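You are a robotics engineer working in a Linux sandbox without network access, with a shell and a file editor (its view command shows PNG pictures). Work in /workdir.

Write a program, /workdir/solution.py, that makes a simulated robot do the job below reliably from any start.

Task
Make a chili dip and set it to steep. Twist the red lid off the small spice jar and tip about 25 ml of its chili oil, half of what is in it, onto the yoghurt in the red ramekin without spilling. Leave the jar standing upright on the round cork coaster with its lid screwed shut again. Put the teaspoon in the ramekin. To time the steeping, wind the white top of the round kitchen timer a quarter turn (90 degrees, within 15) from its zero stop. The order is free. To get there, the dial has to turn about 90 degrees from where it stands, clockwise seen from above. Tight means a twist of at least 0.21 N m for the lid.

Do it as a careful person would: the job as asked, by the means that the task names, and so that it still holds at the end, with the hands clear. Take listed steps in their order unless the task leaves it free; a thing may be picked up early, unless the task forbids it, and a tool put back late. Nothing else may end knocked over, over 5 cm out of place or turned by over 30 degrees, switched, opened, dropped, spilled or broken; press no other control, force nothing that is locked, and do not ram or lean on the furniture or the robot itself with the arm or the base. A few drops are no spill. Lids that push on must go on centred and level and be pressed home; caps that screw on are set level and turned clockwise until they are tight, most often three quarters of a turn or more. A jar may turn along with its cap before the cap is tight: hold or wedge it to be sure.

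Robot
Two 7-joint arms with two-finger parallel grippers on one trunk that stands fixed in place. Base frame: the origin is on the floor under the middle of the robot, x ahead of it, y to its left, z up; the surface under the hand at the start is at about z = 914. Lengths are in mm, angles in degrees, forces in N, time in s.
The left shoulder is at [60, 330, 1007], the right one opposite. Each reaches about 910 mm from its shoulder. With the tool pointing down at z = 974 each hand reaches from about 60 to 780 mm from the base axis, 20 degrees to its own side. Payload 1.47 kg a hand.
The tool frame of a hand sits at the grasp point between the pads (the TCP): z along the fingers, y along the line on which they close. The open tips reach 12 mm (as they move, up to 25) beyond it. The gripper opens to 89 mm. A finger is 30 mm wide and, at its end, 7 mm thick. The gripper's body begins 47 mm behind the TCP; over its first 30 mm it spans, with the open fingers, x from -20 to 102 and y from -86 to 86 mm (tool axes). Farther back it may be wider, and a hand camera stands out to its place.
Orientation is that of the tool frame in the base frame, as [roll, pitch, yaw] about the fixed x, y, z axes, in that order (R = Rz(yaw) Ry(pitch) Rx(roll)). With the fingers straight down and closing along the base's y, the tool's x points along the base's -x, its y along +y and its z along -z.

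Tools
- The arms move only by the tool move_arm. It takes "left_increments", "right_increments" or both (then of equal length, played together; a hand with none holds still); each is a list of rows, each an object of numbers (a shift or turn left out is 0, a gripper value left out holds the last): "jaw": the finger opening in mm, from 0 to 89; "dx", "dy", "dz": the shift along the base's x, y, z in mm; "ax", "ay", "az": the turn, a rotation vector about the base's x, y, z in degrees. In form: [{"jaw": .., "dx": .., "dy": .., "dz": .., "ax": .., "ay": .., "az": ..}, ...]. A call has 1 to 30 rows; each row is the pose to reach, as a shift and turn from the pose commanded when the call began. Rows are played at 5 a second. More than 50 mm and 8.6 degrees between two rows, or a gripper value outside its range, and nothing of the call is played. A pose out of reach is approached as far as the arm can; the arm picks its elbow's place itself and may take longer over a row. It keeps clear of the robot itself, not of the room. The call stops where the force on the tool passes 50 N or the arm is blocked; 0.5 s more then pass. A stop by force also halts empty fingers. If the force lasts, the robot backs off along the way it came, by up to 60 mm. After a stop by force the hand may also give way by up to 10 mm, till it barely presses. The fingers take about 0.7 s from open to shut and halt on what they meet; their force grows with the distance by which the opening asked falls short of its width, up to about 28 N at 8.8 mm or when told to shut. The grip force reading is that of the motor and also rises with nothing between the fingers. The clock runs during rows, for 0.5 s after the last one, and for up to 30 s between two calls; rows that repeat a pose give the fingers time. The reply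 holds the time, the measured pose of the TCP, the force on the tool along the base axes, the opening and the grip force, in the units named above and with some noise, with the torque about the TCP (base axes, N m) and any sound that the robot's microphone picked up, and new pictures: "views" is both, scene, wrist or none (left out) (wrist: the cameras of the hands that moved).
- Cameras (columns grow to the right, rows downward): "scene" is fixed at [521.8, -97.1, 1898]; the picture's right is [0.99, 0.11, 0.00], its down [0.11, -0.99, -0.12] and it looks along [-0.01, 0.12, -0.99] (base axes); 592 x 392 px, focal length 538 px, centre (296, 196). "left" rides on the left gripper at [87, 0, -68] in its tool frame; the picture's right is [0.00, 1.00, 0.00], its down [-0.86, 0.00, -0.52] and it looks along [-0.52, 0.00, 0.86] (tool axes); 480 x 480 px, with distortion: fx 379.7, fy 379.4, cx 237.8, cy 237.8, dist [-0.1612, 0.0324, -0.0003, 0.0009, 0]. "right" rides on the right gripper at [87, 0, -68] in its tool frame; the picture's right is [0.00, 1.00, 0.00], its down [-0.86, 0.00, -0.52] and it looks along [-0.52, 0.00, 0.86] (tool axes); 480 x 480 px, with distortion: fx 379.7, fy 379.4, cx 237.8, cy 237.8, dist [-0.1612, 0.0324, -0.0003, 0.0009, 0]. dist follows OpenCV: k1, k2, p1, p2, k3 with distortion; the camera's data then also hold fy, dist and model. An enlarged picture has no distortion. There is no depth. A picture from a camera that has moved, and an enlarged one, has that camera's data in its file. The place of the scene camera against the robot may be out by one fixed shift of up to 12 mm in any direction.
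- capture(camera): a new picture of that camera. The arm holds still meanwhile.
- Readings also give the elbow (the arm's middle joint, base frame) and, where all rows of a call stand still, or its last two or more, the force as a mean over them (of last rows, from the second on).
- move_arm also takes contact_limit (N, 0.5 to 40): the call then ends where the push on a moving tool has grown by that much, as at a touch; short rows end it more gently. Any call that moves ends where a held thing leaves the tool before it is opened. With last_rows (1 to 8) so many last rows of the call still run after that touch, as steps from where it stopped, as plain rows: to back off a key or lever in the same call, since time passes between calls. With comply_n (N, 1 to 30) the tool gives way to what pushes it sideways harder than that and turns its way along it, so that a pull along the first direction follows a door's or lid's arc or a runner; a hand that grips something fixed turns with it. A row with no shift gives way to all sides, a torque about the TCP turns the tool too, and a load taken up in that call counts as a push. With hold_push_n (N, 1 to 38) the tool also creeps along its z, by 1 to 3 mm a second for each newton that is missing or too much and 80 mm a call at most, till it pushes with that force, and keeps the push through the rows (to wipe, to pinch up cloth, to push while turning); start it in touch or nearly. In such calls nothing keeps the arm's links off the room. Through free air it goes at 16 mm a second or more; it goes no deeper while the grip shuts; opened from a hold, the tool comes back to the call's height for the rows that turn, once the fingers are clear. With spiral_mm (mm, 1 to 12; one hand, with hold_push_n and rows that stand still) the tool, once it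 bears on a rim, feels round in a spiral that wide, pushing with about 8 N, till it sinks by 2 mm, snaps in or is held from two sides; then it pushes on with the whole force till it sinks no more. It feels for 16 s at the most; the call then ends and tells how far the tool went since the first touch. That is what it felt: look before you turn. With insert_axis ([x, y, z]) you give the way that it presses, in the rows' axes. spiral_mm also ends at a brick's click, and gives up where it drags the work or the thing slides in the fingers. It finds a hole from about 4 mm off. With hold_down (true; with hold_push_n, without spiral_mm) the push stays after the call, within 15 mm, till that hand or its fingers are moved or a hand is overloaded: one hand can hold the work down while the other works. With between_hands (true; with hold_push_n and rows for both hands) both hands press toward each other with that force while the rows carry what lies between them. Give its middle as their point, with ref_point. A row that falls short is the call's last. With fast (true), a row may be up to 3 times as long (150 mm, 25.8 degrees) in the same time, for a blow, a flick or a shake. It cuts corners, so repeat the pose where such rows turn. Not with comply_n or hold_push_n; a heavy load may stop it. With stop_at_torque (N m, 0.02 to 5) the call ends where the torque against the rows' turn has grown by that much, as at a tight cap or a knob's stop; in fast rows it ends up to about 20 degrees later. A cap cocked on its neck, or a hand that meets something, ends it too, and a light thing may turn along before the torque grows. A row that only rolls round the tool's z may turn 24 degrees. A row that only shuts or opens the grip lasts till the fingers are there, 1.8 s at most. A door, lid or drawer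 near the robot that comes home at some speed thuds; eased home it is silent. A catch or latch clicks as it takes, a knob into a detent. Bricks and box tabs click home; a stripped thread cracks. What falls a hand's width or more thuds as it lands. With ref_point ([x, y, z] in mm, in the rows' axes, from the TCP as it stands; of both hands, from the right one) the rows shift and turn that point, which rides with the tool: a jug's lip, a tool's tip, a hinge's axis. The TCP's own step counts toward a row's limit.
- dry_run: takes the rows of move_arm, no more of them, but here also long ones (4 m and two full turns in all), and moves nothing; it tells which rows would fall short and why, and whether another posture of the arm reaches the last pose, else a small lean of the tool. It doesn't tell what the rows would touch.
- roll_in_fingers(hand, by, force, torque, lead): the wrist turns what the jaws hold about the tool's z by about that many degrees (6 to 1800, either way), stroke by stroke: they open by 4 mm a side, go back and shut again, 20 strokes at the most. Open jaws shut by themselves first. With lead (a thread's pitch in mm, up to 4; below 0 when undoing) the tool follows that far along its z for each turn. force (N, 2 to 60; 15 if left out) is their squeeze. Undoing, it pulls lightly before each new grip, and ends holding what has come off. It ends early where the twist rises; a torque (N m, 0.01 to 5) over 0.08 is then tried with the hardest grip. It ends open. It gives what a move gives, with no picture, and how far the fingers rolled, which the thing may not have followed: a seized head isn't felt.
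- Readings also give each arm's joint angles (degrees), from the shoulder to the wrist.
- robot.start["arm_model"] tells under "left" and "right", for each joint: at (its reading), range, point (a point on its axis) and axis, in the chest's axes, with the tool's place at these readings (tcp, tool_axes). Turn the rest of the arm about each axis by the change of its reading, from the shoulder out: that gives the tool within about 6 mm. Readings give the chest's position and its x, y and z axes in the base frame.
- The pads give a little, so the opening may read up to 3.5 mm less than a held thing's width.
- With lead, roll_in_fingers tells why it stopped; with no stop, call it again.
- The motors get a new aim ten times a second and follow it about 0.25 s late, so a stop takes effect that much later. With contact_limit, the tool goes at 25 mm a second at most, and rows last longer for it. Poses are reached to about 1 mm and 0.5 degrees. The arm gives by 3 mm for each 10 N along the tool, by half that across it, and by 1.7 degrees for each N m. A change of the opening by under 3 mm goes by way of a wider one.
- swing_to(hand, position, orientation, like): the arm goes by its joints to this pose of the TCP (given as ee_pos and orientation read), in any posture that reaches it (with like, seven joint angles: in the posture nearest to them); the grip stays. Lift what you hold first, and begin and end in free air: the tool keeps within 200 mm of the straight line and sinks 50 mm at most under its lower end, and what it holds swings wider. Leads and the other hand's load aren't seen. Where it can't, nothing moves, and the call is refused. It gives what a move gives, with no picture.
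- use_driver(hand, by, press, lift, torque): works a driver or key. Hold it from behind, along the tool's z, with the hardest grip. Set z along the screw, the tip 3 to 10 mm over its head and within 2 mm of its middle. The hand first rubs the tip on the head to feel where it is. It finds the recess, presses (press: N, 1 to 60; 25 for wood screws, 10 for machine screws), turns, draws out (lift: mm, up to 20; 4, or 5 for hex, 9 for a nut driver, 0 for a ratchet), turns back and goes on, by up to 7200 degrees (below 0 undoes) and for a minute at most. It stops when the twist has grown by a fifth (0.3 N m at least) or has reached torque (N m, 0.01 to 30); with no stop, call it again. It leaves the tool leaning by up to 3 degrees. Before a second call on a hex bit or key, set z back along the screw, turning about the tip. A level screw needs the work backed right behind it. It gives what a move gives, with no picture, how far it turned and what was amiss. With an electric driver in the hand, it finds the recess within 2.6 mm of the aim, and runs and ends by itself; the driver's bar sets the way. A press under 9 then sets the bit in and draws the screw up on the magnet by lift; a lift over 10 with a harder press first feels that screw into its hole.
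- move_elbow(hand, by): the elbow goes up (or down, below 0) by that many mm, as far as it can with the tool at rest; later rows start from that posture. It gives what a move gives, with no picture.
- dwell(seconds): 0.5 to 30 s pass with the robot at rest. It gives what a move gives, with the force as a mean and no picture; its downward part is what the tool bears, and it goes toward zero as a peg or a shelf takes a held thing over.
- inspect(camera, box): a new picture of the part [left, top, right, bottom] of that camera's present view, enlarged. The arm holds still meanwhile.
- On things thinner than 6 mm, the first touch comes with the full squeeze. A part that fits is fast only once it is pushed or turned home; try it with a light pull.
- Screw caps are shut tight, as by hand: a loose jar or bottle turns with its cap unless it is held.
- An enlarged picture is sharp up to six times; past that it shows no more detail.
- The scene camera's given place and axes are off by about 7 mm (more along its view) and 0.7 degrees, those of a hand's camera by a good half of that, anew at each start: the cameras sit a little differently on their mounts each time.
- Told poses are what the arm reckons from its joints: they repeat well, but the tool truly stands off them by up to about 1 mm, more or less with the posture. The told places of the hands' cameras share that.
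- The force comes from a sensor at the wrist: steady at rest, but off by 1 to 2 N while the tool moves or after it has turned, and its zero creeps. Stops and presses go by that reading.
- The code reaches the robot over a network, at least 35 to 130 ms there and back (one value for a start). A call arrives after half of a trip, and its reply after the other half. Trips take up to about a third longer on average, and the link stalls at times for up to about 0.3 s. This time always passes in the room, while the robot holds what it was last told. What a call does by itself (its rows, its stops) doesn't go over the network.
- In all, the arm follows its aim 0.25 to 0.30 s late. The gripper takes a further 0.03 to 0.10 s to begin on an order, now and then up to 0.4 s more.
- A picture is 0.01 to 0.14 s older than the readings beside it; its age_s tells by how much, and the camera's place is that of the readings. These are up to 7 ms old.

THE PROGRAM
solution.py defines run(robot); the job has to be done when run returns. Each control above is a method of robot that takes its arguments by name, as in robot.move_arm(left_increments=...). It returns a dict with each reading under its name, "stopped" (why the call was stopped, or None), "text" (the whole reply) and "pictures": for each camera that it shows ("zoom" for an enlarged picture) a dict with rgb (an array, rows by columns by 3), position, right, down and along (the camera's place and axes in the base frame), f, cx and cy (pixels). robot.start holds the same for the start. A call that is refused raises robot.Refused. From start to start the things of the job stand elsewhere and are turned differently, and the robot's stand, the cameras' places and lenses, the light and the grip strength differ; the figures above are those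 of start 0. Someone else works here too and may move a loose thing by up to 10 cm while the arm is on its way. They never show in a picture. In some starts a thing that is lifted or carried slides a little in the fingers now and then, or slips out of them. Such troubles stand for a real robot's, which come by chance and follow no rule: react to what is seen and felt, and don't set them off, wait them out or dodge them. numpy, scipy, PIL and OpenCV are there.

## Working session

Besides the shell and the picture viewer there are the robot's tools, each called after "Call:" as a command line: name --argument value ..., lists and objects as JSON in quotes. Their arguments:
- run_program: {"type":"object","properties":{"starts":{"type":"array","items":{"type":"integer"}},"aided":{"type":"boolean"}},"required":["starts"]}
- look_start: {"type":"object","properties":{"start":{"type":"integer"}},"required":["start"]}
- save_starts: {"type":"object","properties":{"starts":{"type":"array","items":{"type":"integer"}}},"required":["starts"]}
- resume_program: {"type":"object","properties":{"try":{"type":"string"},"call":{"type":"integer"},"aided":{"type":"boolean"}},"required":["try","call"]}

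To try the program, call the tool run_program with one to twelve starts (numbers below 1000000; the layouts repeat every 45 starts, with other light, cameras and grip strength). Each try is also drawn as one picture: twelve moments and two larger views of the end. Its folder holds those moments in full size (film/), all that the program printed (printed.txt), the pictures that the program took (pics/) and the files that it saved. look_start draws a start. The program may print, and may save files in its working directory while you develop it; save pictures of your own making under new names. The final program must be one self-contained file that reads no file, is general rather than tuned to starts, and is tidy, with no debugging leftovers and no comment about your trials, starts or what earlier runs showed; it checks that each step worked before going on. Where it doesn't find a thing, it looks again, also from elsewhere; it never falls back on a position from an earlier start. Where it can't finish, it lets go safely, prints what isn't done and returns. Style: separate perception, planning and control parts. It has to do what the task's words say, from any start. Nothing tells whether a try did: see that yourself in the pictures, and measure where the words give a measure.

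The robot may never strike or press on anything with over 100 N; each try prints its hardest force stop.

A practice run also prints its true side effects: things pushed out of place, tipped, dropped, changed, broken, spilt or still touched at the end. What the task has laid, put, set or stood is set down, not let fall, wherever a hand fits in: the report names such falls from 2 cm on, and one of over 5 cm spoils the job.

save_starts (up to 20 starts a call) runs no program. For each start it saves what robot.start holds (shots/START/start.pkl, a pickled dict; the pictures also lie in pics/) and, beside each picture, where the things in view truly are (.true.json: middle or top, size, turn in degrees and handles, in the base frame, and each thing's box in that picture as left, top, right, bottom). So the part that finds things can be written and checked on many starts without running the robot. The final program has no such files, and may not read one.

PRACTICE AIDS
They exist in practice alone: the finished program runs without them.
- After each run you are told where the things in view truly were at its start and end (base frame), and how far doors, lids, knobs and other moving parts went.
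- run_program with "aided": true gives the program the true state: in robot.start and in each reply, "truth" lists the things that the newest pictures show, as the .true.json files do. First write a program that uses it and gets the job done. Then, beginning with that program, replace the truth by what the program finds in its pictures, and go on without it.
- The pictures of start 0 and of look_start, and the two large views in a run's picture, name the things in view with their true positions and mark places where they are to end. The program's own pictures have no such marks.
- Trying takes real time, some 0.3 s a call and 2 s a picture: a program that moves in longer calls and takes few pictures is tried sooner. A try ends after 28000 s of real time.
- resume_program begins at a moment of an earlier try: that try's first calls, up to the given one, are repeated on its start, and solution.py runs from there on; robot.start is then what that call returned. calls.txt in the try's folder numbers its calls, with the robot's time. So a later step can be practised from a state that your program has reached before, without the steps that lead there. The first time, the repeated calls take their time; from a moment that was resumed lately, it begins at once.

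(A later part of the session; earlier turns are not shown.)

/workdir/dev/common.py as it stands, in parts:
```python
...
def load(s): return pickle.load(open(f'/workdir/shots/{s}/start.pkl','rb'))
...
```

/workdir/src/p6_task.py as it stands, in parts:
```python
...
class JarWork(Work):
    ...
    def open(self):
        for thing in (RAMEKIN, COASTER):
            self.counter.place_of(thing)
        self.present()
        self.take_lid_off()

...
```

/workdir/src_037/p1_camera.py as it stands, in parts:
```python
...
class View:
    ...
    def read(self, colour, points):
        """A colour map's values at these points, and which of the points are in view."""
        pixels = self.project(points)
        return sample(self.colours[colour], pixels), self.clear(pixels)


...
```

Call:
run_program --starts '[1254,1216,1220,1222,1227,1230,1232,1242,1246,1256]'

```text
start 1254: the program ran to its end; ended at 613 s after 329 calls; force stops 0; side effects: none; picture: runs/039_start1254/film.png
truly, at the start (base frame, mm): spice jar middle [508.0, 97.0, 964.0], turned 143.0 degrees; ramekin middle [445.0, -122.0, 937.0], turned -127.0 degrees; coaster middle [654.0, 36.0, 917.0], turned -141.0 degrees; teaspoon middle [752.0, -305.0, 921.0], turned 95.0 degrees; dial middle [692.0, 208.0, 962.0], turned to 0.0 degrees (shut 0.0, open 355.0); lid middle [508.0, 97.0, 1008.0], turned 143.0 degrees
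truly, at the end (base frame, mm): spice jar middle [654.0, 35.0, 970.0], turned -157.0 degrees; ramekin middle [445.0, -122.0, 937.0], turned -127.0 degrees; coaster middle [654.0, 36.0, 917.0], turned -141.0 degrees; teaspoon middle [474.0, -123.0, 955.0], turned 180.0 degrees; dial middle [695.0, 177.0, 962.0], turned to 90.3 degrees (shut 0.0, open 355.0); grass leaves middle [648.0, 439.0, 1108.0], turned to 0.8 degrees (shut -85.0, open 70.0); grass leaves middle [646.0, 358.0, 1092.0], turned to 1.4 degrees (shut -85.0, open 70.0); grass leaves middle [671.0, 431.0, 1154.0], turned to 0.8 degrees (shut -85.0, open 70.0); grass leaves middle [705.0, 400.0, 1160.0], turned to 0.0 degrees (shut -85.0, open 70.0)
truly, parts that move: dial turns from 0 (shut) to 355 (open) degrees: 0 at the start, 0 to 95.9 on the way, 90.3 at the end; grass leaves turns from -85 (shut) to 70 (open) degrees: 0.8 at the start, 0.8 to 0.8 on the way, 0.8 at the end; grass leaves turns from -85 (shut) to 70 (open) degrees: 1.4 at the start, 0 to 1.4 on the way, 0 at the end; grass leaves turns from -85 (shut) to 70 (open) degrees: 0.3 at the start, 0 to 0.3 on the way, 0 at the end; grass leaves turns from -85 (shut) to 70 (open) degrees: 0.2 at the start, 0.1 to 0.2 on the way, 0.2 at the end; grass leaves turns from -85 (shut) to 70 (open) degrees: 0 at the start, 0 to 0.1 on the way, 0.1 at the end; grass leaves turns from -85 (shut) to 70 (open) degrees: 0 at the start, 0 to 0 on the way, 0 at the end; grass leaves turns from -85 (shut) to 70 (open) degrees: 0.1 at the start, 0.1 to 0.1 on the way, 0.1 at the end
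About 25 ml of oil are on the yoghurt.
The lid is tight at 0.35 N m.
The dial is wound to 95 degrees.
The chili dip is steeping.

start 1216: the program ran to its end; ended at 454 s after 251 calls; force stops 0; side effects: none; picture: runs/039_start1216/film.png
truly, at the start (base frame, mm): spice jar middle [366.0, -103.0, 964.0], turned -118.0 degrees; ramekin middle [332.0, 4.0, 937.0], turned -137.0 degrees; coaster middle [660.0, 153.0, 917.0], turned 13.0 degrees; teaspoon middle [419.0, -269.0, 921.0], turned -1.0 degrees; dial middle [532.0, 0.0, 962.0], turned to 0.0 degrees (shut 0.0, open 355.0); lid middle [366.0, -103.0, 1008.0], turned -118.0 degrees; kitchen timer middle [532.0, 0.0, 931.0], turned -69.0 degrees; succulent middle [600.0, -320.0, 966.0], turned 20.0 degrees; grass leaves middle [596.0, 358.0, 1092.0], turned to 1.4 degrees (shut -85.0, open 70.0)
truly, at the end (base frame, mm): spice jar middle [661.0, 151.0, 970.0], turned -83.0 degrees; coaster middle [660.0, 153.0, 917.0], turned 13.0 degrees; dial middle [531.0, -1.0, 962.0], turned to 93.1 degrees (shut 0.0, open 355.0); grass leaves middle [598.0, 439.0, 1108.0], turned to 0.8 degrees (shut -85.0, open 70.0); grass leaves middle [596.0, 358.0, 1092.0], turned to 1.4 degrees (shut -85.0, open 70.0); grass leaves middle [621.0, 431.0, 1154.0], turned to 0.8 degrees (shut -85.0, open 70.0); grass leaves middle [655.0, 400.0, 1160.0], turned to 0.0 degrees (shut -85.0, open 70.0); grass leaves middle [675.0, 370.0, 1157.0], turned to 0.0 degrees (shut -85.0, open 70.0); grass leaves middle [644.0, 327.0, 1073.0], turned to 0.3 degrees (shut -85.0, open 70.0); grass leaves middle [674.0, 464.0, 1125.0], turned to 0.0 degrees (shut -85.0, open 70.0); grass leaves middle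 [668.0, 490.0, 1105.0], turned to 0.0 degrees (shut -85.0, open 70.0); measuring jug middle [600.0, -530.0, 986.0], turned 100.0 degrees
truly, parts that move: dial turns from 0 (shut) to 355 (open) degrees: 0 at the start, 0 to 94.8 on the way, 93.1 at the end; grass leaves turns from -85 (shut) to 70 (open) degrees: 1.4 at the start, 1.4 to 1.4 on the way, 1.4 at the end; grass leaves turns from -85 (shut) to 70 (open) degrees: 0.8 at the start, 0.8 to 0.8 on the way, 0.8 at the end; grass leaves turns from -85 (shut) to 70 (open) degrees: 1.4 at the start, 0 to 1.4 on the way, 0 at the end; grass leaves turns from -85 (shut) to 70 (open) degrees: 0 at the start, 0 to 0.3 on the way, 0.3 at the end; grass leaves turns from -85 (shut) to 70 (open) degrees: 0 at the start, 0 to 0 on the way, 0 at the end; grass leaves turns from -85 (shut) to 70 (open) degrees: 0.1 at the start, 0.1 to 0.2 on the way, 0.2 at the end; grass leaves turns from -85 (shut) to 70 (open) degrees: 0 at the start, 0 to 0.1 on the way, 0 at the end
About 27 ml of oil are on the yoghurt.
The lid is tight at 0.32 N m.
The dial is wound to 94 degrees.
The chili dip is steeping.

start 1220: the program ran to its end; ended at 428 s after 234 calls; force stops 0; side effects: none; picture: runs/039_start1220/film.png
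truly, at the start (base frame, mm): spice jar middle [376.0, 249.0, 964.0], turned 89.0 degrees; ramekin middle [628.0, 3.0, 937.0], turned -90.0 degrees; coaster middle [650.0, 199.0, 917.0], turned 172.0 degrees; teaspoon middle [406.0, -160.0, 921.0], turned 40.0 degrees; dial middle [526.0, -43.0, 962.0], turned to 0.0 degrees (shut 0.0, open 355.0); lid middle [376.0, 249.0, 1008.0], turned 89.0 degrees; grass leaves middle [596.0, 358.0, 1092.0], turned to 1.4 degrees (shut -85.0, open 70.0); grass leaves middle [598.0, 439.0, 1108.0], turned to 0.8 degrees (shut -85.0, open 70.0); grass leaves middle [621.0, 431.0, 1154.0], turned to 0.8 degrees (shut -85.0, open 70.0); grass leaves middle [644.0, 327.0, 1073.0], turned to 0.3 degrees (shut -85.0, open 70.0); grass leaves middle [655.0, 400.0, 1160.0], turned to 0.0 degrees (shut -85.0, open 70.0); grass leaves middle [675.0, 370.0, 1157.0], turned to 0.0 degrees (shut -85.0, open 70.0); succulent middle [600.0, -320.0, 966.0], turned 20.0 degrees; measuring jug middle [600.0, -530.0, 986.0], turned 100.0 degrees; grass leaves middle [717.0, 327.0, 1084.0], turned to 0.1 degrees (shut -85.0, open 70.0); grass leaves middle [730.0, 333.0, 1124.0], turned to 0.2 degrees (shut -85.0, open 70.0)
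truly, at the end (base frame, mm): spice jar middle [651.0, 198.0, 970.0], turned 109.0 degrees; ramekin middle [628.0, 3.0, 937.0], turned -90.0 degrees; coaster middle [650.0, 199.0, 917.0], turned 172.0 degrees; teaspoon middle [635.0, -30.0, 956.0], turned 106.0 degrees; dial middle [528.0, -42.0, 962.0], turned to 91.7 degrees (shut 0.0, open 355.0); grass leaves middle [598.0, 439.0, 1108.0], turned to 0.8 degrees (shut -85.0, open 70.0); grass leaves middle [596.0, 358.0, 1092.0], turned to 1.4 degrees (shut -85.0, open 70.0); grass leaves middle [675.0, 370.0, 1157.0], turned to 0.0 degrees (shut -85.0, open 70.0); grass leaves middle [644.0, 327.0, 1073.0], turned to 0.3 degrees (shut -85.0, open 70.0); measuring jug middle [600.0, -530.0, 986.0], turned 100.0 degrees
truly, parts that move: dial turns from 0 (shut) to 355 (open) degrees: 0 at the start, 0 to 93.5 on the way, 91.7 at the end; grass leaves turns from -85 (shut) to 70 (open) degrees: 1.4 at the start, 0 to 1.4 on the way, 1.4 at the end; grass leaves turns from -85 (shut) to 70 (open) degrees: 0.8 at the start, 0.8 to 0.8 on the way, 0.8 at the end; grass leaves turns from -85 (shut) to 70 (open) degrees: 0.3 at the start, 0 to 0.3 on the way, 0.3 at the end; grass leaves turns from -85 (shut) to 70 (open) degrees: 0.1 at the start, 0.1 to 0.2 on the way, 0.2 at the end; grass leaves turns from -85 (shut) to 70 (open) degrees: 0 at the start, 0 to 0 on the way, 0 at the end; grass leaves turns from -85 (shut) to 70 (open) degrees: 0 at the start, 0 to 0.1 on the way, 0 at the end; grass leaves turns from -85 (shut) to 70 (open) degrees: 0 at the start, 0 to 0.1 on the way, 0.1 at the end
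About 25 ml of oil are on the yoghurt.
The lid is tight at 0.28 N m.
The dial is wound to 92 degrees.
The chili dip is steeping.

start 1222: the program ran to its end; ended at 416 s after 229 calls; force stops 0; side effects: none; picture: runs/039_start1222/film.png
truly, at the start (base frame, mm): spice jar middle [411.0, 230.0, 964.0], turned -31.0 degrees; ramekin middle [421.0, 97.0, 937.0], turned -40.0 degrees; coaster middle [677.0, 219.0, 917.0], turned -170.0 degrees; teaspoon middle [655.0, -112.0, 921.0], turned 171.0 degrees; dial middle [620.0, 32.0, 962.0], turned to 0.0 degrees (shut 0.0, open 355.0); lid middle [411.0, 230.0, 1008.0], turned -31.0 degrees; kitchen timer middle [620.0, 32.0, 931.0], turned -152.0 degrees; grass leaves middle [646.0, 408.0, 1092.0], turned to 1.4 degrees (shut -85.0, open 70.0); succulent middle [650.0, -270.0, 966.0], turned 20.0 degrees; grass leaves middle [694.0, 377.0, 1073.0], turned to 0.3 degrees (shut -85.0, open 70.0)
truly, at the end (base frame, mm): spice jar middle [678.0, 218.0, 970.0], turned -9.0 degrees; ramekin middle [421.0, 97.0, 937.0], turned -39.0 degrees; coaster middle [677.0, 219.0, 917.0], turned -170.0 degrees; teaspoon middle [448.0, 106.0, 955.0], turned -165.0 degrees; dial middle [620.0, 31.0, 962.0], turned to 91.1 degrees (shut 0.0, open 355.0); grass leaves middle [646.0, 408.0, 1092.0], turned to 1.4 degrees (shut -85.0, open 70.0); grass leaves middle [648.0, 489.0, 1108.0], turned to 0.8 degrees (shut -85.0, open 70.0); grass leaves middle [671.0, 481.0, 1154.0], turned to 0.8 degrees (shut -85.0, open 70.0); grass leaves middle [705.0, 450.0, 1160.0], turned to 0.0 degrees (shut -85.0, open 70.0)
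truly, parts that move: dial turns from 0 (shut) to 355 (open) degrees: 0 at the start, 0 to 94.6 on the way, 91.1 at the end; grass leaves turns from -85 (shut) to 70 (open) degrees: 1.4 at the start, 0 to 1.4 on the way, 0 at the end; grass leaves turns from -85 (shut) to 70 (open) degrees: 0.3 at the start, 0 to 0.3 on the way, 0 at the end; grass leaves turns from -85 (shut) to 70 (open) degrees: 0.8 at the start, 0.8 to 0.8 on the way, 0.8 at the end; grass leaves turns from -85 (shut) to 70 (open) degrees: 0.2 at the start, 0.1 to 0.2 on the way, 0.2 at the end; grass leaves turns from -85 (shut) to 70 (open) degrees: 0 at the start, 0 to 0.1 on the way, 0.1 at the end; grass leaves turns from -85 (shut) to 70 (open) degrees: 0 at the start, 0 to 0 on the way, 0 at the end; top peninsula stack drawer slides from 0 (shut) to 380 (open) mm: 0 at the start, 0 to 0 on the way, 0 at the end
About 27 ml of oil are on the yoghurt.
The lid is tight at 0.32 N m.
The dial is wound to 92 degrees.
The chili dip is steeping.

start 1227: the program ran to its end; ended at 482 s after 271 calls; force stops 0; side effects: none; picture: runs/039_start1227/film.png
truly, at the start (base frame, mm): spice jar middle [288.0, 64.0, 964.0], turned 165.0 degrees; ramekin middle [396.0, -308.0, 937.0], turned 175.0 degrees; coaster middle [621.0, 190.0, 917.0], turned 7.0 degrees; teaspoon middle [586.0, 76.0, 921.0], turned 15.0 degrees; dial middle [347.0, 159.0, 962.0], turned to 0.0 degrees (shut 0.0, open 355.0); lid middle [288.0, 64.0, 1008.0], turned 165.0 degrees; kitchen timer middle [347.0, 159.0, 931.0], turned -162.0 degrees; grass leaves middle [596.0, 358.0, 1092.0], turned to 1.4 degrees (shut -85.0, open 70.0)
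truly, at the end (base frame, mm): spice jar middle [621.0, 188.0, 970.0], turned -144.0 degrees; ramekin middle [396.0, -308.0, 937.0], turned 175.0 degrees; coaster middle [621.0, 190.0, 917.0], turned 7.0 degrees; teaspoon middle [404.0, -339.0, 956.0], turned 104.0 degrees; dial middle [347.0, 158.0, 962.0], turned to 91.9 degrees (shut 0.0, open 355.0); grass leaves middle [598.0, 439.0, 1108.0], turned to 0.8 degrees (shut -85.0, open 70.0); grass leaves middle [596.0, 358.0, 1092.0], turned to 1.4 degrees (shut -85.0, open 70.0); grass leaves middle [621.0, 431.0, 1154.0], turned to 0.8 degrees (shut -85.0, open 70.0); grass leaves middle [655.0, 400.0, 1160.0], turned to 0.0 degrees (shut -85.0, open 70.0); kitchen timer middle [347.0, 158.0, 931.0], turned -164.0 degrees; grass leaves middle [675.0, 370.0, 1157.0], turned to 0.0 degrees (shut -85.0, open 70.0); grass leaves middle [644.0, 327.0, 1073.0], turned to 0.3 degrees (shut -85.0, open 70.0); grass leaves middle [674.0, 464.0, 1125.0], turned to 0.0 degrees (shut -85.0, open 70.0); grass leaves middle [668.0, 490.0, 1105.0], turned to 0.0 degrees (shut -85.0, open 70.0); measuring jug middle [600.0, -530.0, 986.0], turned 100.0 degrees
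truly, parts that move: dial turns from 0 (shut) to 355 (open) degrees: 0 at the start, 0 to 95.7 on the way, 91.9 at the end; grass leaves turns from -85 (shut) to 70 (open) degrees: 1.4 at the start, 1.4 to 1.4 on the way, 1.4 at the end; grass leaves turns from -85 (shut) to 70 (open) degrees: 0.8 at the start, 0.8 to 0.8 on the way, 0.8 at the end; grass leaves turns from -85 (shut) to 70 (open) degrees: 1.4 at the start, 0 to 1.4 on the way, 0 at the end; grass leaves turns from -85 (shut) to 70 (open) degrees: 0 at the start, 0 to 0.3 on the way, 0.3 at the end; grass leaves turns from -85 (shut) to 70 (open) degrees: 0 at the start, 0 to 0 on the way, 0 at the end; grass leaves turns from -85 (shut) to 70 (open) degrees: 0.1 at the start, 0.1 to 0.2 on the way, 0.2 at the end; grass leaves turns from -85 (shut) to 70 (open) degrees: 0 at the start, 0 to 0.1 on the way, 0 at the end
About 23 ml of oil are on the yoghurt.
The lid is tight at 0.33 N m.
The dial is wound to 92 degrees.
The chili dip is steeping.

start 1230: the program ran to its end; ended at 572 s after 310 calls; force stops 0; side effects: none; picture: runs/039_start1230/film.png
truly, at the start (base frame, mm): spice jar middle [273.0, 52.0, 964.0], turned -154.0 degrees; ramekin middle [575.0, 90.0, 937.0], turned 136.0 degrees; coaster middle [515.0, 230.0, 917.0], turned 78.0 degrees; teaspoon middle [654.0, -128.0, 921.0], turned 11.0 degrees; dial middle [417.0, 19.0, 962.0], turned to 0.0 degrees (shut 0.0, open 355.0); lid middle [273.0, 52.0, 1008.0], turned -154.0 degrees; grass leaves middle [596.0, 408.0, 1092.0], turned to 1.4 degrees (shut -85.0, open 70.0); kitchen timer middle [417.0, 19.0, 931.0], turned -170.0 degrees; grass leaves middle [644.0, 377.0, 1073.0], turned to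 0.3 degrees (shut -85.0, open 70.0); grass leaves middle [621.0, 481.0, 1154.0], turned to 0.8 degrees (shut -85.0, open 70.0); grass leaves middle [655.0, 450.0, 1160.0], turned to 0.0 degrees (shut -85.0, open 70.0); grass leaves middle [675.0, 420.0, 1157.0], turned to 0.0 degrees (shut -85.0, open 70.0); grass leaves middle [598.0, 489.0, 1108.0], turned to 0.8 degrees (shut -85.0, open 70.0)
truly, at the end (base frame, mm): spice jar middle [515.0, 230.0, 970.0], turned -113.0 degrees; ramekin middle [575.0, 90.0, 937.0], turned 136.0 degrees; coaster middle [515.0, 230.0, 917.0], turned 78.0 degrees; teaspoon middle [577.0, 60.0, 956.0], turned 115.0 degrees; dial middle [418.0, 18.0, 962.0], turned to 91.9 degrees (shut 0.0, open 355.0); grass leaves middle [596.0, 408.0, 1092.0], turned to 1.4 degrees (shut -85.0, open 70.0); grass leaves middle [598.0, 489.0, 1108.0], turned to 0.8 degrees (shut -85.0, open 70.0); grass leaves middle [621.0, 481.0, 1154.0], turned to 0.8 degrees (shut -85.0, open 70.0); lid middle [515.0, 230.0, 1015.0], turned -89.0 degrees; grass leaves middle [655.0, 450.0, 1160.0], turned to 0.0 degrees (shut -85.0, open 70.0); grass leaves middle [644.0, 377.0, 1073.0], turned to 0.3 degrees (shut -85.0, open 70.0); grass leaves middle [675.0, 420.0, 1157.0], turned to 0.0 degrees (shut -85.0, open 70.0); measuring jug middle [600.0, -480.0, 986.0], turned 100.0 degrees; grass leaves middle [674.0, 514.0, 1125.0], turned to 0.0 degrees (shut -85.0, open 70.0); grass leaves middle [668.0, 540.0, 1105.0], turned to 0.0 degrees (shut -85.0, open 70.0)
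truly, parts that move: dial turns from 0 (shut) to 355 (open) degrees: 0 at the start, 0 to 95.6 on the way, 91.9 at the end; grass leaves turns from -85 (shut) to 70 (open) degrees: 1.4 at the start, 0 to 1.4 on the way, 0 at the end; grass leaves turns from -85 (shut) to 70 (open) degrees: 0.3 at the start, 0 to 0.3 on the way, 0 at the end; grass leaves turns from -85 (shut) to 70 (open) degrees: 0.8 at the start, 0.8 to 0.8 on the way, 0.8 at the end; grass leaves turns from -85 (shut) to 70 (open) degrees: 0 at the start, 0 to 0 on the way, 0 at the end; grass leaves turns from -85 (shut) to 70 (open) degrees: 0.1 at the start, 0.1 to 0.2 on the way, 0.1 at the end; grass leaves turns from -85 (shut) to 70 (open) degrees: 0.1 at the start, 0.1 to 0.1 on the way, 0.1 at the end; grass leaves turns from -85 (shut) to 70 (open) degrees: 0 at the start, 0 to 0.1 on the way, 0 at the end
About 25 ml of oil are on the yoghurt.
The lid is tight at 0.32 N m.
The dial is wound to 93 degrees.
The chili dip is steeping.

start 1232: the program ran to its end; ended at 413 s after 229 calls; force stops 0; side effects: none; picture: runs/039_start1232/film.png
truly, at the start (base frame, mm): spice jar middle [548.0, -52.0, 964.0], turned -171.0 degrees; ramekin middle [284.0, -132.0, 937.0], turned -21.0 degrees; coaster middle [657.0, 107.0, 917.0], turned 179.0 degrees; teaspoon middle [566.0, -185.0, 921.0], turned 66.0 degrees; dial middle [283.0, -17.0, 962.0], turned to 0.0 degrees (shut 0.0, open 355.0); kitchen timer middle [283.0, -17.0, 931.0], turned 70.0 degrees; lid middle [548.0, -52.0, 1008.0], turned -171.0 degrees; grass leaves middle [596.0, 308.0, 1092.0], turned to 1.4 degrees (shut -85.0, open 70.0); grass leaves middle [644.0, 277.0, 1073.0], turned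 to 0.3 degrees (shut -85.0, open 70.0)
truly, at the end (base frame, mm): spice jar middle [657.0, 106.0, 970.0], turned -129.0 degrees; ramekin middle [284.0, -132.0, 937.0], turned -21.0 degrees; coaster middle [657.0, 107.0, 917.0], turned 179.0 degrees; teaspoon middle [252.0, -141.0, 956.0], turned 14.0 degrees; dial middle [284.0, -16.0, 962.0], turned to 91.7 degrees (shut 0.0, open 355.0); grass leaves middle [596.0, 308.0, 1092.0], turned to 1.4 degrees (shut -85.0, open 70.0); grass leaves middle [655.0, 350.0, 1160.0], turned to 0.0 degrees (shut -85.0, open 70.0); grass leaves middle [675.0, 320.0, 1157.0], turned to 0.0 degrees (shut -85.0, open 70.0); grass leaves middle [644.0, 277.0, 1073.0], turned to 0.3 degrees (shut -85.0, open 70.0); succulent middle [600.0, -370.0, 966.0], turned 20.0 degrees
truly, parts that move: dial turns from 0 (shut) to 355 (open) degrees: 0 at the start, 0 to 94.7 on the way, 91.7 at the end; grass leaves turns from -85 (shut) to 70 (open) degrees: 1.4 at the start, 0 to 1.4 on the way, 0 at the end; grass leaves turns from -85 (shut) to 70 (open) degrees: 0.3 at the start, 0 to 0.3 on the way, 0.3 at the end; grass leaves turns from -85 (shut) to 70 (open) degrees: 0.8 at the start, 0.8 to 0.8 on the way, 0.8 at the end; grass leaves turns from -85 (shut) to 70 (open) degrees: 0.1 at the start, 0.1 to 0.2 on the way, 0.2 at the end; grass leaves turns from -85 (shut) to 70 (open) degrees: 0 at the start, 0 to 0.1 on the way, 0 at the end; grass leaves turns from -85 (shut) to 70 (open) degrees: 0.1 at the start, 0.1 to 0.1 on the way, 0.1 at the end; grass leaves turns from -85 (shut) to 70 (open) degrees: 0 at the start, 0 to 0 on the way, 0 at the end
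About 27 ml of oil are on the yoghurt.
The lid is tight at 0.32 N m.
The dial is wound to 92 degrees.
The chili dip is steeping.

start 1242: the program ran to its end; ended at 504 s after 276 calls; force stops 0; side effects: none; picture: runs/039_start1242/film.png
truly, at the start (base frame, mm): spice jar middle [419.0, 159.0, 964.0], turned 134.0 degrees; ramekin middle [293.0, -104.0, 937.0], turned 143.0 degrees; coaster middle [436.0, -152.0, 917.0], turned -30.0 degrees; teaspoon middle [627.0, -162.0, 921.0], turned 112.0 degrees; dial middle [557.0, 200.0, 962.0], turned to 0.0 degrees (shut 0.0, open 355.0); lid middle [419.0, 159.0, 1008.0], turned 134.0 degrees; grass leaves middle [596.0, 358.0, 1092.0], turned to 1.4 degrees (shut -85.0, open 70.0); kitchen timer middle [557.0, 200.0, 931.0], turned -119.0 degrees; grass leaves middle [644.0, 327.0, 1073.0], turned to 0.3 degrees (shut -85.0, open 70.0); grass leaves middle [675.0, 370.0, 1157.0], turned to 0.0 degrees (shut -85.0, open 70.0); grass leaves middle [621.0, 431.0, 1154.0], turned to 0.8 degrees (shut -85.0, open 70.0); grass leaves middle [655.0, 400.0, 1160.0], turned to 0.0 degrees (shut -85.0, open 70.0); grass leaves middle [598.0, 439.0, 1108.0], turned to 0.8 degrees (shut -85.0, open 70.0); grass leaves middle [717.0, 327.0, 1084.0], turned to 0.1 degrees (shut -85.0, open 70.0); grass leaves middle [730.0, 333.0, 1124.0], turned to 0.2 degrees (shut -85.0, open 70.0); grass leaves middle [734.0, 339.0, 1118.0], turned to 0.0 degrees (shut -85.0, open 70.0)
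truly, at the end (base frame, mm): spice jar middle [436.0, -153.0, 970.0], turned 118.0 degrees; ramekin middle [293.0, -104.0, 937.0], turned 143.0 degrees; coaster middle [436.0, -152.0, 917.0], turned -30.0 degrees; teaspoon middle [317.0, -127.0, 956.0], turned 135.0 degrees; dial middle [542.0, 173.0, 962.0], turned to 91.2 degrees (shut 0.0, open 355.0); grass leaves middle [598.0, 439.0, 1108.0], turned to 0.8 degrees (shut -85.0, open 70.0); grass leaves middle [596.0, 358.0, 1092.0], turned to 1.4 degrees (shut -85.0, open 70.0); grass leaves middle [621.0, 431.0, 1154.0], turned to 0.8 degrees (shut -85.0, open 70.0); lid middle [436.0, -153.0, 1015.0], turned 142.0 degrees; grass leaves middle [655.0, 400.0, 1160.0], turned to 0.0 degrees (shut -85.0, open 70.0); grass leaves middle [675.0, 370.0, 1157.0], turned to 0.0 degrees (shut -85.0, open 70.0); grass leaves middle [644.0, 327.0, 1073.0], turned to 0.3 degrees (shut -85.0, open 70.0); grass leaves middle [674.0, 464.0, 1125.0], turned to 0.0 degrees (shut -85.0, open 70.0); grass leaves middle [668.0, 490.0, 1105.0], turned to 0.0 degrees (shut -85.0, open 70.0); measuring jug middle [600.0, -530.0, 986.0], turned 100.0 degrees
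truly, parts that move: dial turns from 0 (shut) to 355 (open) degrees: 0 at the start, 0 to 96.2 on the way, 91.2 at the end; grass leaves turns from -85 (shut) to 70 (open) degrees: 1.4 at the start, 0 to 1.4 on the way, 0 at the end; grass leaves turns from -85 (shut) to 70 (open) degrees: 0.3 at the start, 0 to 0.3 on the way, 0.3 at the end; grass leaves turns from -85 (shut) to 70 (open) degrees: 0.8 at the start, 0.8 to 0.8 on the way, 0.8 at the end; grass leaves turns from -85 (shut) to 70 (open) degrees: 0.1 at the start, 0.1 to 0.2 on the way, 0.2 at the end; grass leaves turns from -85 (shut) to 70 (open) degrees: 0 at the start, 0 to 0.1 on the way, 0 at the end; grass leaves turns from -85 (shut) to 70 (open) degrees: 0 at the start, 0 to 0 on the way, 0 at the end; grass leaves turns from -85 (shut) to 70 (open) degrees: 0.1 at the start, 0.1 to 0.1 on the way, 0.1 at the end
About 27 ml of oil are on the yoghurt.
The lid is tight at 0.29 N m.
The dial is wound to 94 degrees.
The chili dip is steeping.

start 1246: the program ran to its end; ended at 409 s after 221 calls; force stops 0; side effects: none; picture: runs/039_start1246/film.png
truly, at the start (base frame, mm): spice jar middle [414.0, -116.0, 964.0], turned 78.0 degrees; ramekin middle [314.0, -113.0, 937.0], turned 61.0 degrees; coaster middle [622.0, 135.0, 917.0], turned 68.0 degrees; teaspoon middle [646.0, -232.0, 921.0], turned 126.0 degrees; dial middle [319.0, 63.0, 962.0], turned to 0.0 degrees (shut 0.0, open 355.0); lid middle [414.0, -116.0, 1008.0], turned 78.0 degrees; kitchen timer middle [319.0, 63.0, 931.0], turned -120.0 degrees; grass leaves middle [596.0, 308.0, 1092.0], turned to 1.4 degrees (shut -85.0, open 70.0); succulent middle [600.0, -370.0, 966.0], turned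 20.0 degrees; grass leaves middle [644.0, 277.0, 1073.0], turned to 0.3 degrees (shut -85.0, open 70.0)
truly, at the end (base frame, mm): spice jar middle [623.0, 135.0, 970.0], turned 132.0 degrees; ramekin middle [314.0, -113.0, 937.0], turned 61.0 degrees; coaster middle [622.0, 135.0, 917.0], turned 68.0 degrees; teaspoon middle [342.0, -128.0, 956.0], turned 149.0 degrees; dial middle [319.0, 63.0, 962.0], turned to 93.8 degrees (shut 0.0, open 355.0); grass leaves middle [598.0, 389.0, 1108.0], turned to 0.8 degrees (shut -85.0, open 70.0); grass leaves middle [621.0, 381.0, 1154.0], turned to 0.8 degrees (shut -85.0, open 70.0); grass leaves middle [596.0, 308.0, 1092.0], turned to 1.4 degrees (shut -85.0, open 70.0); grass leaves middle [644.0, 277.0, 1073.0], turned to 0.3 degrees (shut -85.0, open 70.0); succulent middle [600.0, -370.0, 966.0], turned 20.0 degrees
truly, parts that move: dial turns from 0 (shut) to 355 (open) degrees: 0 at the start, 0 to 95.3 on the way, 93.8 at the end; grass leaves turns from -85 (shut) to 70 (open) degrees: 1.4 at the start, 0 to 1.4 on the way, 1.4 at the end; grass leaves turns from -85 (shut) to 70 (open) degrees: 0.3 at the start, 0 to 0.3 on the way, 0.3 at the end; grass leaves turns from -85 (shut) to 70 (open) degrees: 0.8 at the start, 0.8 to 0.8 on the way, 0.8 at the end; grass leaves turns from -85 (shut) to 70 (open) degrees: 0.1 at the start, 0.1 to 0.2 on the way, 0.2 at the end; grass leaves turns from -85 (shut) to 70 (open) degrees: 0 at the start, 0 to 0.1 on the way, 0.1 at the end; grass leaves turns from -85 (shut) to 70 (open) degrees: 0.1 at the start, 0 to 0.1 on the way, 0.1 at the end; grass leaves turns from -85 (shut) to 70 (open) degrees: 0 at the start, 0 to 0 on the way, 0 at the end
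About 26 ml of oil are on the yoghurt.
The lid is tight at 0.32 N m.
The dial is wound to 93 degrees.
The chili dip is steeping.

start 1256: the program ran to its end; ended at 414 s after 228 calls; force stops 0; side effects: none; picture: runs/039_start1256/film.png
truly, at the start (base frame, mm): spice jar middle [534.0, 35.0, 964.0], turned -66.0 degrees; ramekin middle [529.0, -321.0, 937.0], turned 91.0 degrees; coaster middle [555.0, -176.0, 917.0], turned -49.0 degrees; teaspoon middle [661.0, -232.0, 921.0], turned -86.0 degrees; dial middle [385.0, 70.0, 962.0], turned to 0.0 degrees (shut 0.0, open 355.0); lid middle [534.0, 35.0, 1008.0], turned -66.0 degrees; kitchen timer middle [385.0, 70.0, 931.0], turned -14.0 degrees; grass leaves middle [646.0, 308.0, 1092.0], turned to 1.4 degrees (shut -85.0, open 70.0)
truly, at the end (base frame, mm): spice jar middle [554.0, -176.0, 970.0], turned -3.0 degrees; ramekin middle [529.0, -321.0, 937.0], turned 91.0 degrees; coaster middle [555.0, -176.0, 917.0], turned -49.0 degrees; teaspoon middle [554.0, -298.0, 956.0], turned -135.0 degrees; dial middle [387.0, 69.0, 962.0], turned to 91.4 degrees (shut 0.0, open 355.0); grass leaves middle [648.0, 389.0, 1108.0], turned to 0.8 degrees (shut -85.0, open 70.0); grass leaves middle [646.0, 308.0, 1092.0], turned to 1.4 degrees (shut -85.0, open 70.0); lid middle [554.0, -176.0, 1015.0], turned 21.0 degrees
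truly, parts that move: dial turns from 0 (shut) to 355 (open) degrees: 0 at the start, 0 to 93.2 on the way, 91.4 at the end; grass leaves turns from -85 (shut) to 70 (open) degrees: 1.4 at the start, 1.4 to 1.4 on the way, 1.4 at the end; grass leaves turns from -85 (shut) to 70 (open) degrees: 0.8 at the start, 0.8 to 0.8 on the way, 0.8 at the end; grass leaves turns from -85 (shut) to 70 (open) degrees: 1.4 at the start, 0 to 1.4 on the way, 1.4 at the end; grass leaves turns from -85 (shut) to 70 (open) degrees: 0.3 at the start, 0 to 0.3 on the way, 0.3 at the end; grass leaves turns from -85 (shut) to 70 (open) degrees: 0.1 at the start, 0.1 to 0.2 on the way, 0.1 at the end; grass leaves turns from -85 (shut) to 70 (open) degrees: 0 at the start, 0 to 0.1 on the way, 0 at the end; grass leaves turns from -85 (shut) to 70 (open) degrees: 0.1 at the start, 0.1 to 0.1 on the way, 0.1 at the end
About 25 ml of oil are on the yoghurt.
The lid is tight at 0.33 N m.
The dial is wound to 90 degrees.
The chili dip is steeping.
```

```bash
cd /workdir; cat dev/ends.py; ls runs/039_start1216 runs/039_start1216/film; cd dev; python3 ends.py 039; cd ..; cat runs/039_*/printed.txt | grep -c Trouble
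```

```text
# per try: last scene picture, the jar just set on the coaster, the last look at the ramekin, the dial
import sys,re
from common import *
b=sys.argv[1]; ims=[]
for d in sorted(glob.glob(f'/workdir/runs/{b}_start*'),key=lambda d:int(d.split('start')[1])):
    f=sorted(glob.glob(d+'/film/*.png'))[-1]; im=cv2.imread(f)[:,:,::-1]
    ims.append(lab(im,d.split('start')[1]))
print(ims[0].shape)
sheet(ims,3,'/workdir/view/a.png')
runs/039_start1216:
calls.txt
film
film.png
pics
printed.txt
solution.py

runs/039_start1216/film:
00_0s.png
01_29s.png
02_57s.png
03_79s.png
04_102s.png
05_126s.png
06_160s.png
07_210s.png
08_263s.png
09_307s.png
10_386s.png
11_454s.png
(400, 640, 3)
0
```

View /workdir/runs/039_start1216/film.png

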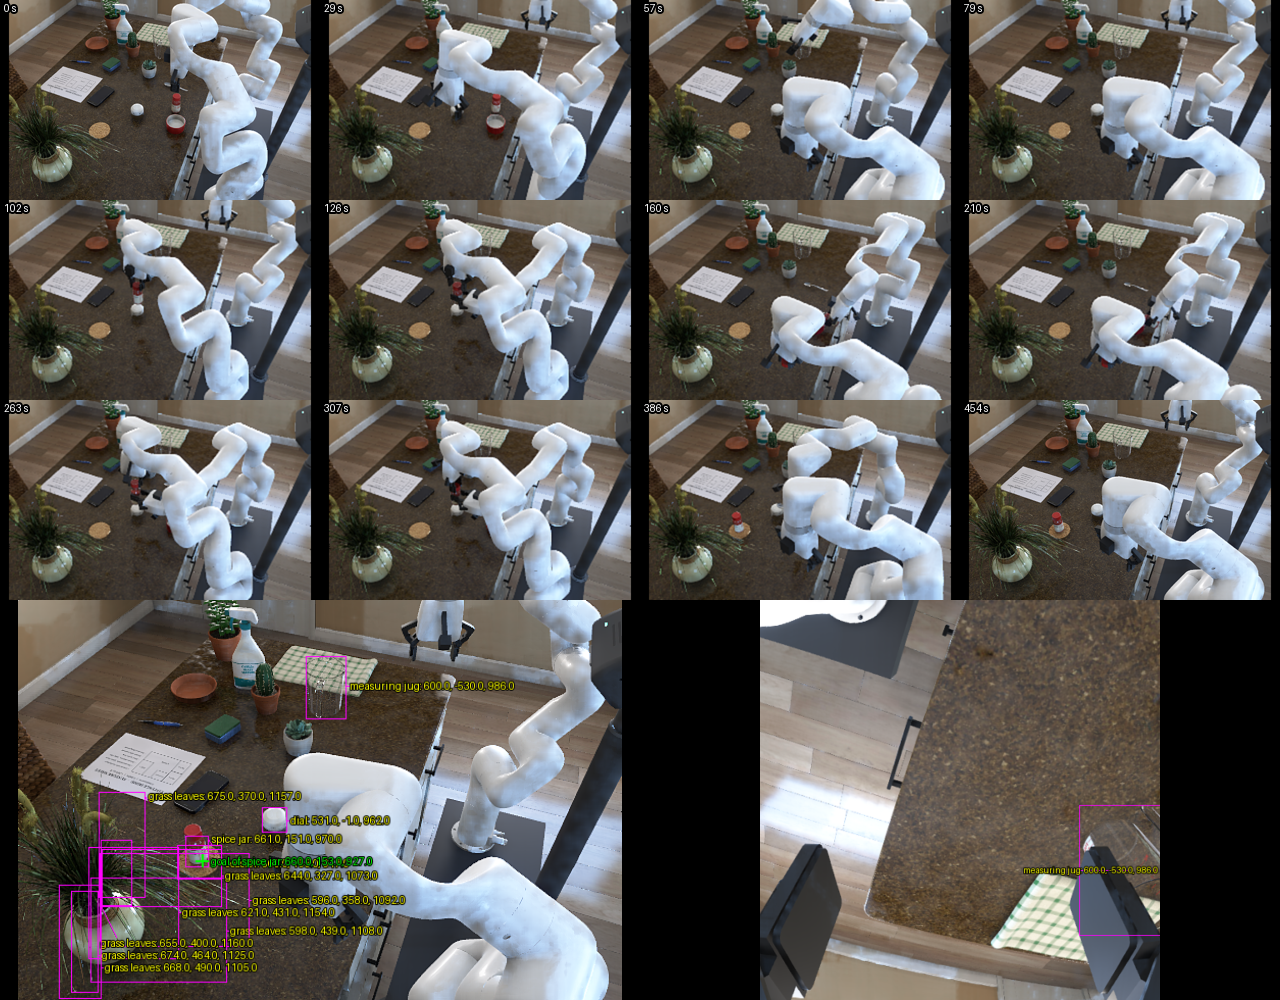

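```bash
cd /workdir/dev; ls ../runs/039_start1216/pics | tail -12; cat > chk.py <<'E'
import sys,json,glob,re,cv2,numpy as np
from common import *
T={1254:((445,-122),(654,36)),1216:((332,4),(660,153)),1220:((628,3),(650,199)),1222:((421,97),(677,219)),1227:((396,-308),(621,190)),1230:((575,90),(515,230)),1232:((284,-132),(657,107)),1242:((293,-104),(436,-152)),1246:((314,-113),(622,135)),1256:((529,-321),(555,-176))}
for s,(r,c) in T.items():
    fs=sorted(glob.glob(f'/workdir/runs/039_start{s}/pics/*.png'))
    print(s,len(fs),[f.split('/')[-1] for f in fs[-9:]])
print(open(fs[-2][:-4]+'.json').read()[:600])
E
python3 chk.py
```

```text
255_right.json
255_right.png
265_left.json
265_left.png
270_left.json
270_left.png
274_left.json
274_left.png
288_left.json
288_left.png
289_zoom.json
289_zoom.png
1254 62 ['305_left.png', '331_left.png', '336_left.png', '340_left.png', '354_left.png', '355_zoom.png', '360_left.png', '364_left.png', '374_left.png']
1216 45 ['239_right.png', '243_right.png', '252_right.png', '255_right.png', '265_left.png', '270_left.png', '274_left.png', '288_left.png', '289_zoom.png']
1220 44 ['222_left.png', '226_left.png', '230_left.png', '233_left.png', '243_left.png', '250_right.png', '255_right.png', '270_right.png', '271_zoom.png']
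1222 48 ['233_left.png', '247_left.png', '248_zoom.png', '252_left.png', '253_zoom.png', '257_left.png', '258_zoom.png', '262_left.png', '263_zoom.png']
1227 50 ['279_left.png', '293_left.png', '294_zoom.png', '298_left.png', '299_zoom.png', '303_left.png', '304_zoom.png', '309_left.png', '310_zoom.png']
1230 66 ['321_left.png', '335_left.png', '336_zoom.png', '340_left.png', '341_zoom.png', '345_left.png', '346_zoom.png', '350_left.png', '351_zoom.png']
1232 47 ['229_right.png', '234_right.png', '238_right.png', '252_right.png', '253_zoom.png', '258_right.png', '259_zoom.png', '263_right.png', '264_zoom.png']
1242 48 ['247_left.png', '273_left.png', '278_left.png', '283_left.png', '296_left.png', '297_zoom.png', '303_left.png', '307_left.png', '317_left.png']
1246 43 ['207_right.png', '211_right.png', '220_right.png', '223_right.png', '233_right.png', '238_left.png', '242_left.png', '256_left.png', '257_zoom.png']
1256 46 ['221_right.png', '224_right.png', '234_right.png', '240_left.png', '245_left.png', '259_left.png', '260_zoom.png', '264_left.png', '265_zoom.png']
{"position": [396.8, -47.9, 1108.7], "right": [-0.9937, -0.1113, -0.0068], "down": [-0.0907, 0.7704, 0.6311], "along": [-0.065, 0.6278, -0.7757], "f": 379.7, "cx": 237.8, "cy": 237.8, "fy": 379.4, "dist": [-0.1612, 0.0324, -0.0003, 0.0009, 0], "model": "radial", "age_s": 0.041}
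```

```bash
cd /workdir/dev; cat > chk.py <<'E'
import json,glob,cv2,numpy as np
T={1254:((445,-122),(654,36)),1216:((332,4),(660,153)),1220:((628,3),(650,199)),1222:((421,97),(677,219)),1227:((396,-308),(621,190)),1230:((575,90),(515,230)),1232:((284,-132),(657,107)),1242:((293,-104),(436,-152)),1246:((314,-113),(622,135)),1256:((529,-321),(555,-176))}
def crop(s,p,rad):
    for f in sorted(glob.glob(f'/workdir/runs/039_start{s}/pics/*.png'))[::-1]:
        if 'zoom' in f or 'scene' in f: continue
        c=json.load(open(f[:-4]+'.json')); d=np.array(p)-c['position']; z=d@c['along']
        if z<60 or z>420: continue
        x,y=d@c['right']/z,d@c['down']/z; r2=x*x+y*y; k=1-0.1612*r2+0.0324*r2*r2
        u,v=c['cx']+c['f']*x*k,c['cy']+c['f']*y*k
        if 90<u<390 and 70<v<320:
            im=cv2.imread(f); h=rad*c['f']/z
            M=np.array([[128/h,0,128-u*128/h],[0,128/h,128-v*128/h]])
            o=cv2.warpAffine(im,M,(256,256)); cv2.putText(o,f"{s} {f.split('/')[-1][:-4]}",(4,16),0,0.5,(0,255,255),1); return o
    return np.zeros((256,256,3),np.uint8)
a=[crop(s,(*r,950),90) for s,(r,c) in T.items()]; b=[crop(s,(*c,975),80) for s,(r,c) in T.items()]
cv2.imwrite('/workdir/view/a.png',np.vstack([np.hstack(x) for x in (a[:5],a[5:],b[:5],b[5:])]))
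E
python3 chk.py
```

```text
(no output)
```

View /workdir/view/a.png

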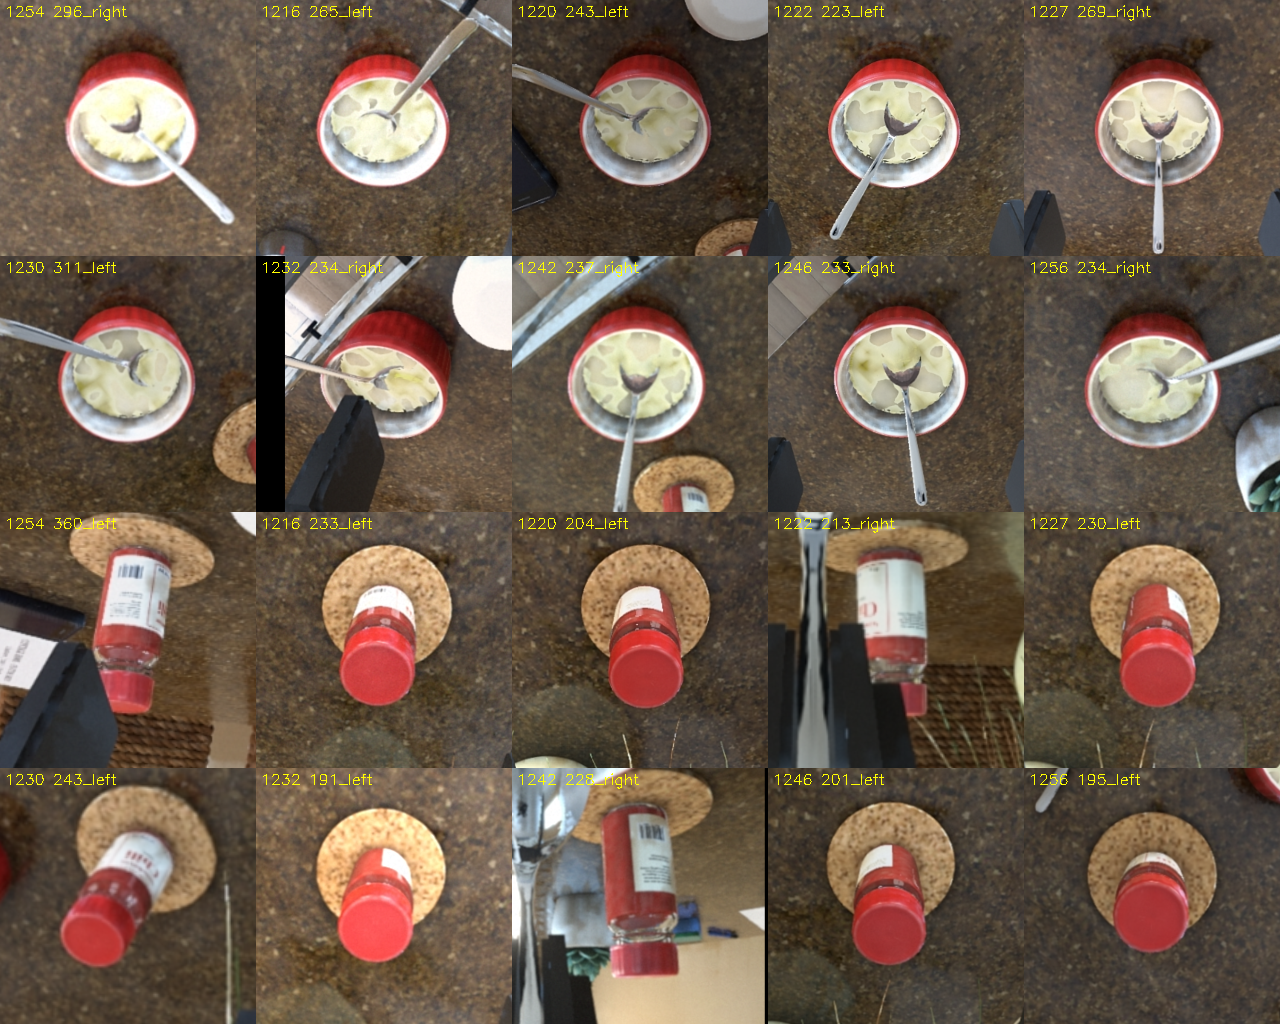

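```bash
cd /workdir; cmp solution.py runs/039_start1256/solution.py && echo same; rm -rf src_039; cp -r src src_039; grep -nE "open\(['\"]|pickle|truth|import |_log|TODO|debug|start [0-9]|trial|earlier" solution.py; sed -n 1,25p solution.py; grep -nE "^\s*#" solution.py | grep -v "====\|----" | cut -c1-130; python3 - <<'E'
import ast,re
s=open('/workdir/solution.py').read(); t=ast.parse(s)
names=set()
for n in ast.walk(t):
    if isinstance(n,(ast.FunctionDef,ast.ClassDef)): names.add(n.name)
for n in t.body:
    if isinstance(n,ast.Assign):
        for x in ast.walk(n.targets[0]):
            if isinstance(x,ast.Name): names.add(x.id)
    if isinstance(n,(ast.Import,ast.ImportFrom)): names|={a.asname or a.name for a in n.names}
print('unused:',[n for n in names if len(re.findall(r'\b'+re.escape(n)+r'\b',s))<2])
E
```

```text
same
8:import functools
9:import itertools
10:import math
11:from dataclasses import dataclass
13:import cv2
14:import numpy as np
15:from scipy import ndimage
16:from scipy.optimize import least_squares
17:from scipy.spatial import ConvexHull
18:from scipy.spatial.transform import Rotation
"""Make a chili dip and set it to steep.

The left hand lifts the jar by its lid and the right hand takes it round the body. The
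left hand unscrews the lid, the right hand pours, the left hand screws the lid on again
and stands the jar on the coaster. The spoon follows, and the timer comes last because
it runs down. Lengths are in mm, angles in degrees, forces in N.
"""
import functools
import itertools
import math
from dataclasses import dataclass

import cv2
import numpy as np
from scipy import ndimage
from scipy.optimize import least_squares
from scipy.spatial import ConvexHull
from scipy.spatial.transform import Rotation

# ======================================================================================
# Geometry
# ======================================================================================

UP = np.array([0.0, 0.0, 1.0])
FINGERS_DOWN = np.diag([-1.0, 1.0, -1.0])
21:# Geometry
139:# Perception: cameras
328:# Perception: the things of the job
338:# Along the spoon from its middle toward the bowl: place, half width, height.
448:# As the camera of the hand that holds them sees them: the jar from below, the lid from above.
597:# Perception: clutter, leaves, oil level and timer scale
720:# Planning: reach, clearance and routes
892:# Planning: where to look from
950:# Planning: grips and poses of the job
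960:# Grips on the spoon as (place along it, lean toward its bowl). The handy ones pinch the handle
961:# where it arches off the counter; the others only serve to get it out of a tight corner.
1184:# Control
1383:# The job: knowing where things are
1386:# Poses of the left hand as (x, y, z, yaw, lean); the right hand mirrors them.
1393:# The room that each thing takes, as columns: place along its x, radius and height.
1520:# The job: moves that its steps share
1558:                    # Found twice at one place from afar, it is only hidden from here.
1616:# The job: the jar
1970:# The job: the teaspoon
2057:# The job: the timer
2060:# The dial is wound a little over, as it runs down, and lags a little behind the wrist.
2161:# The job as a whole
unused: []
```

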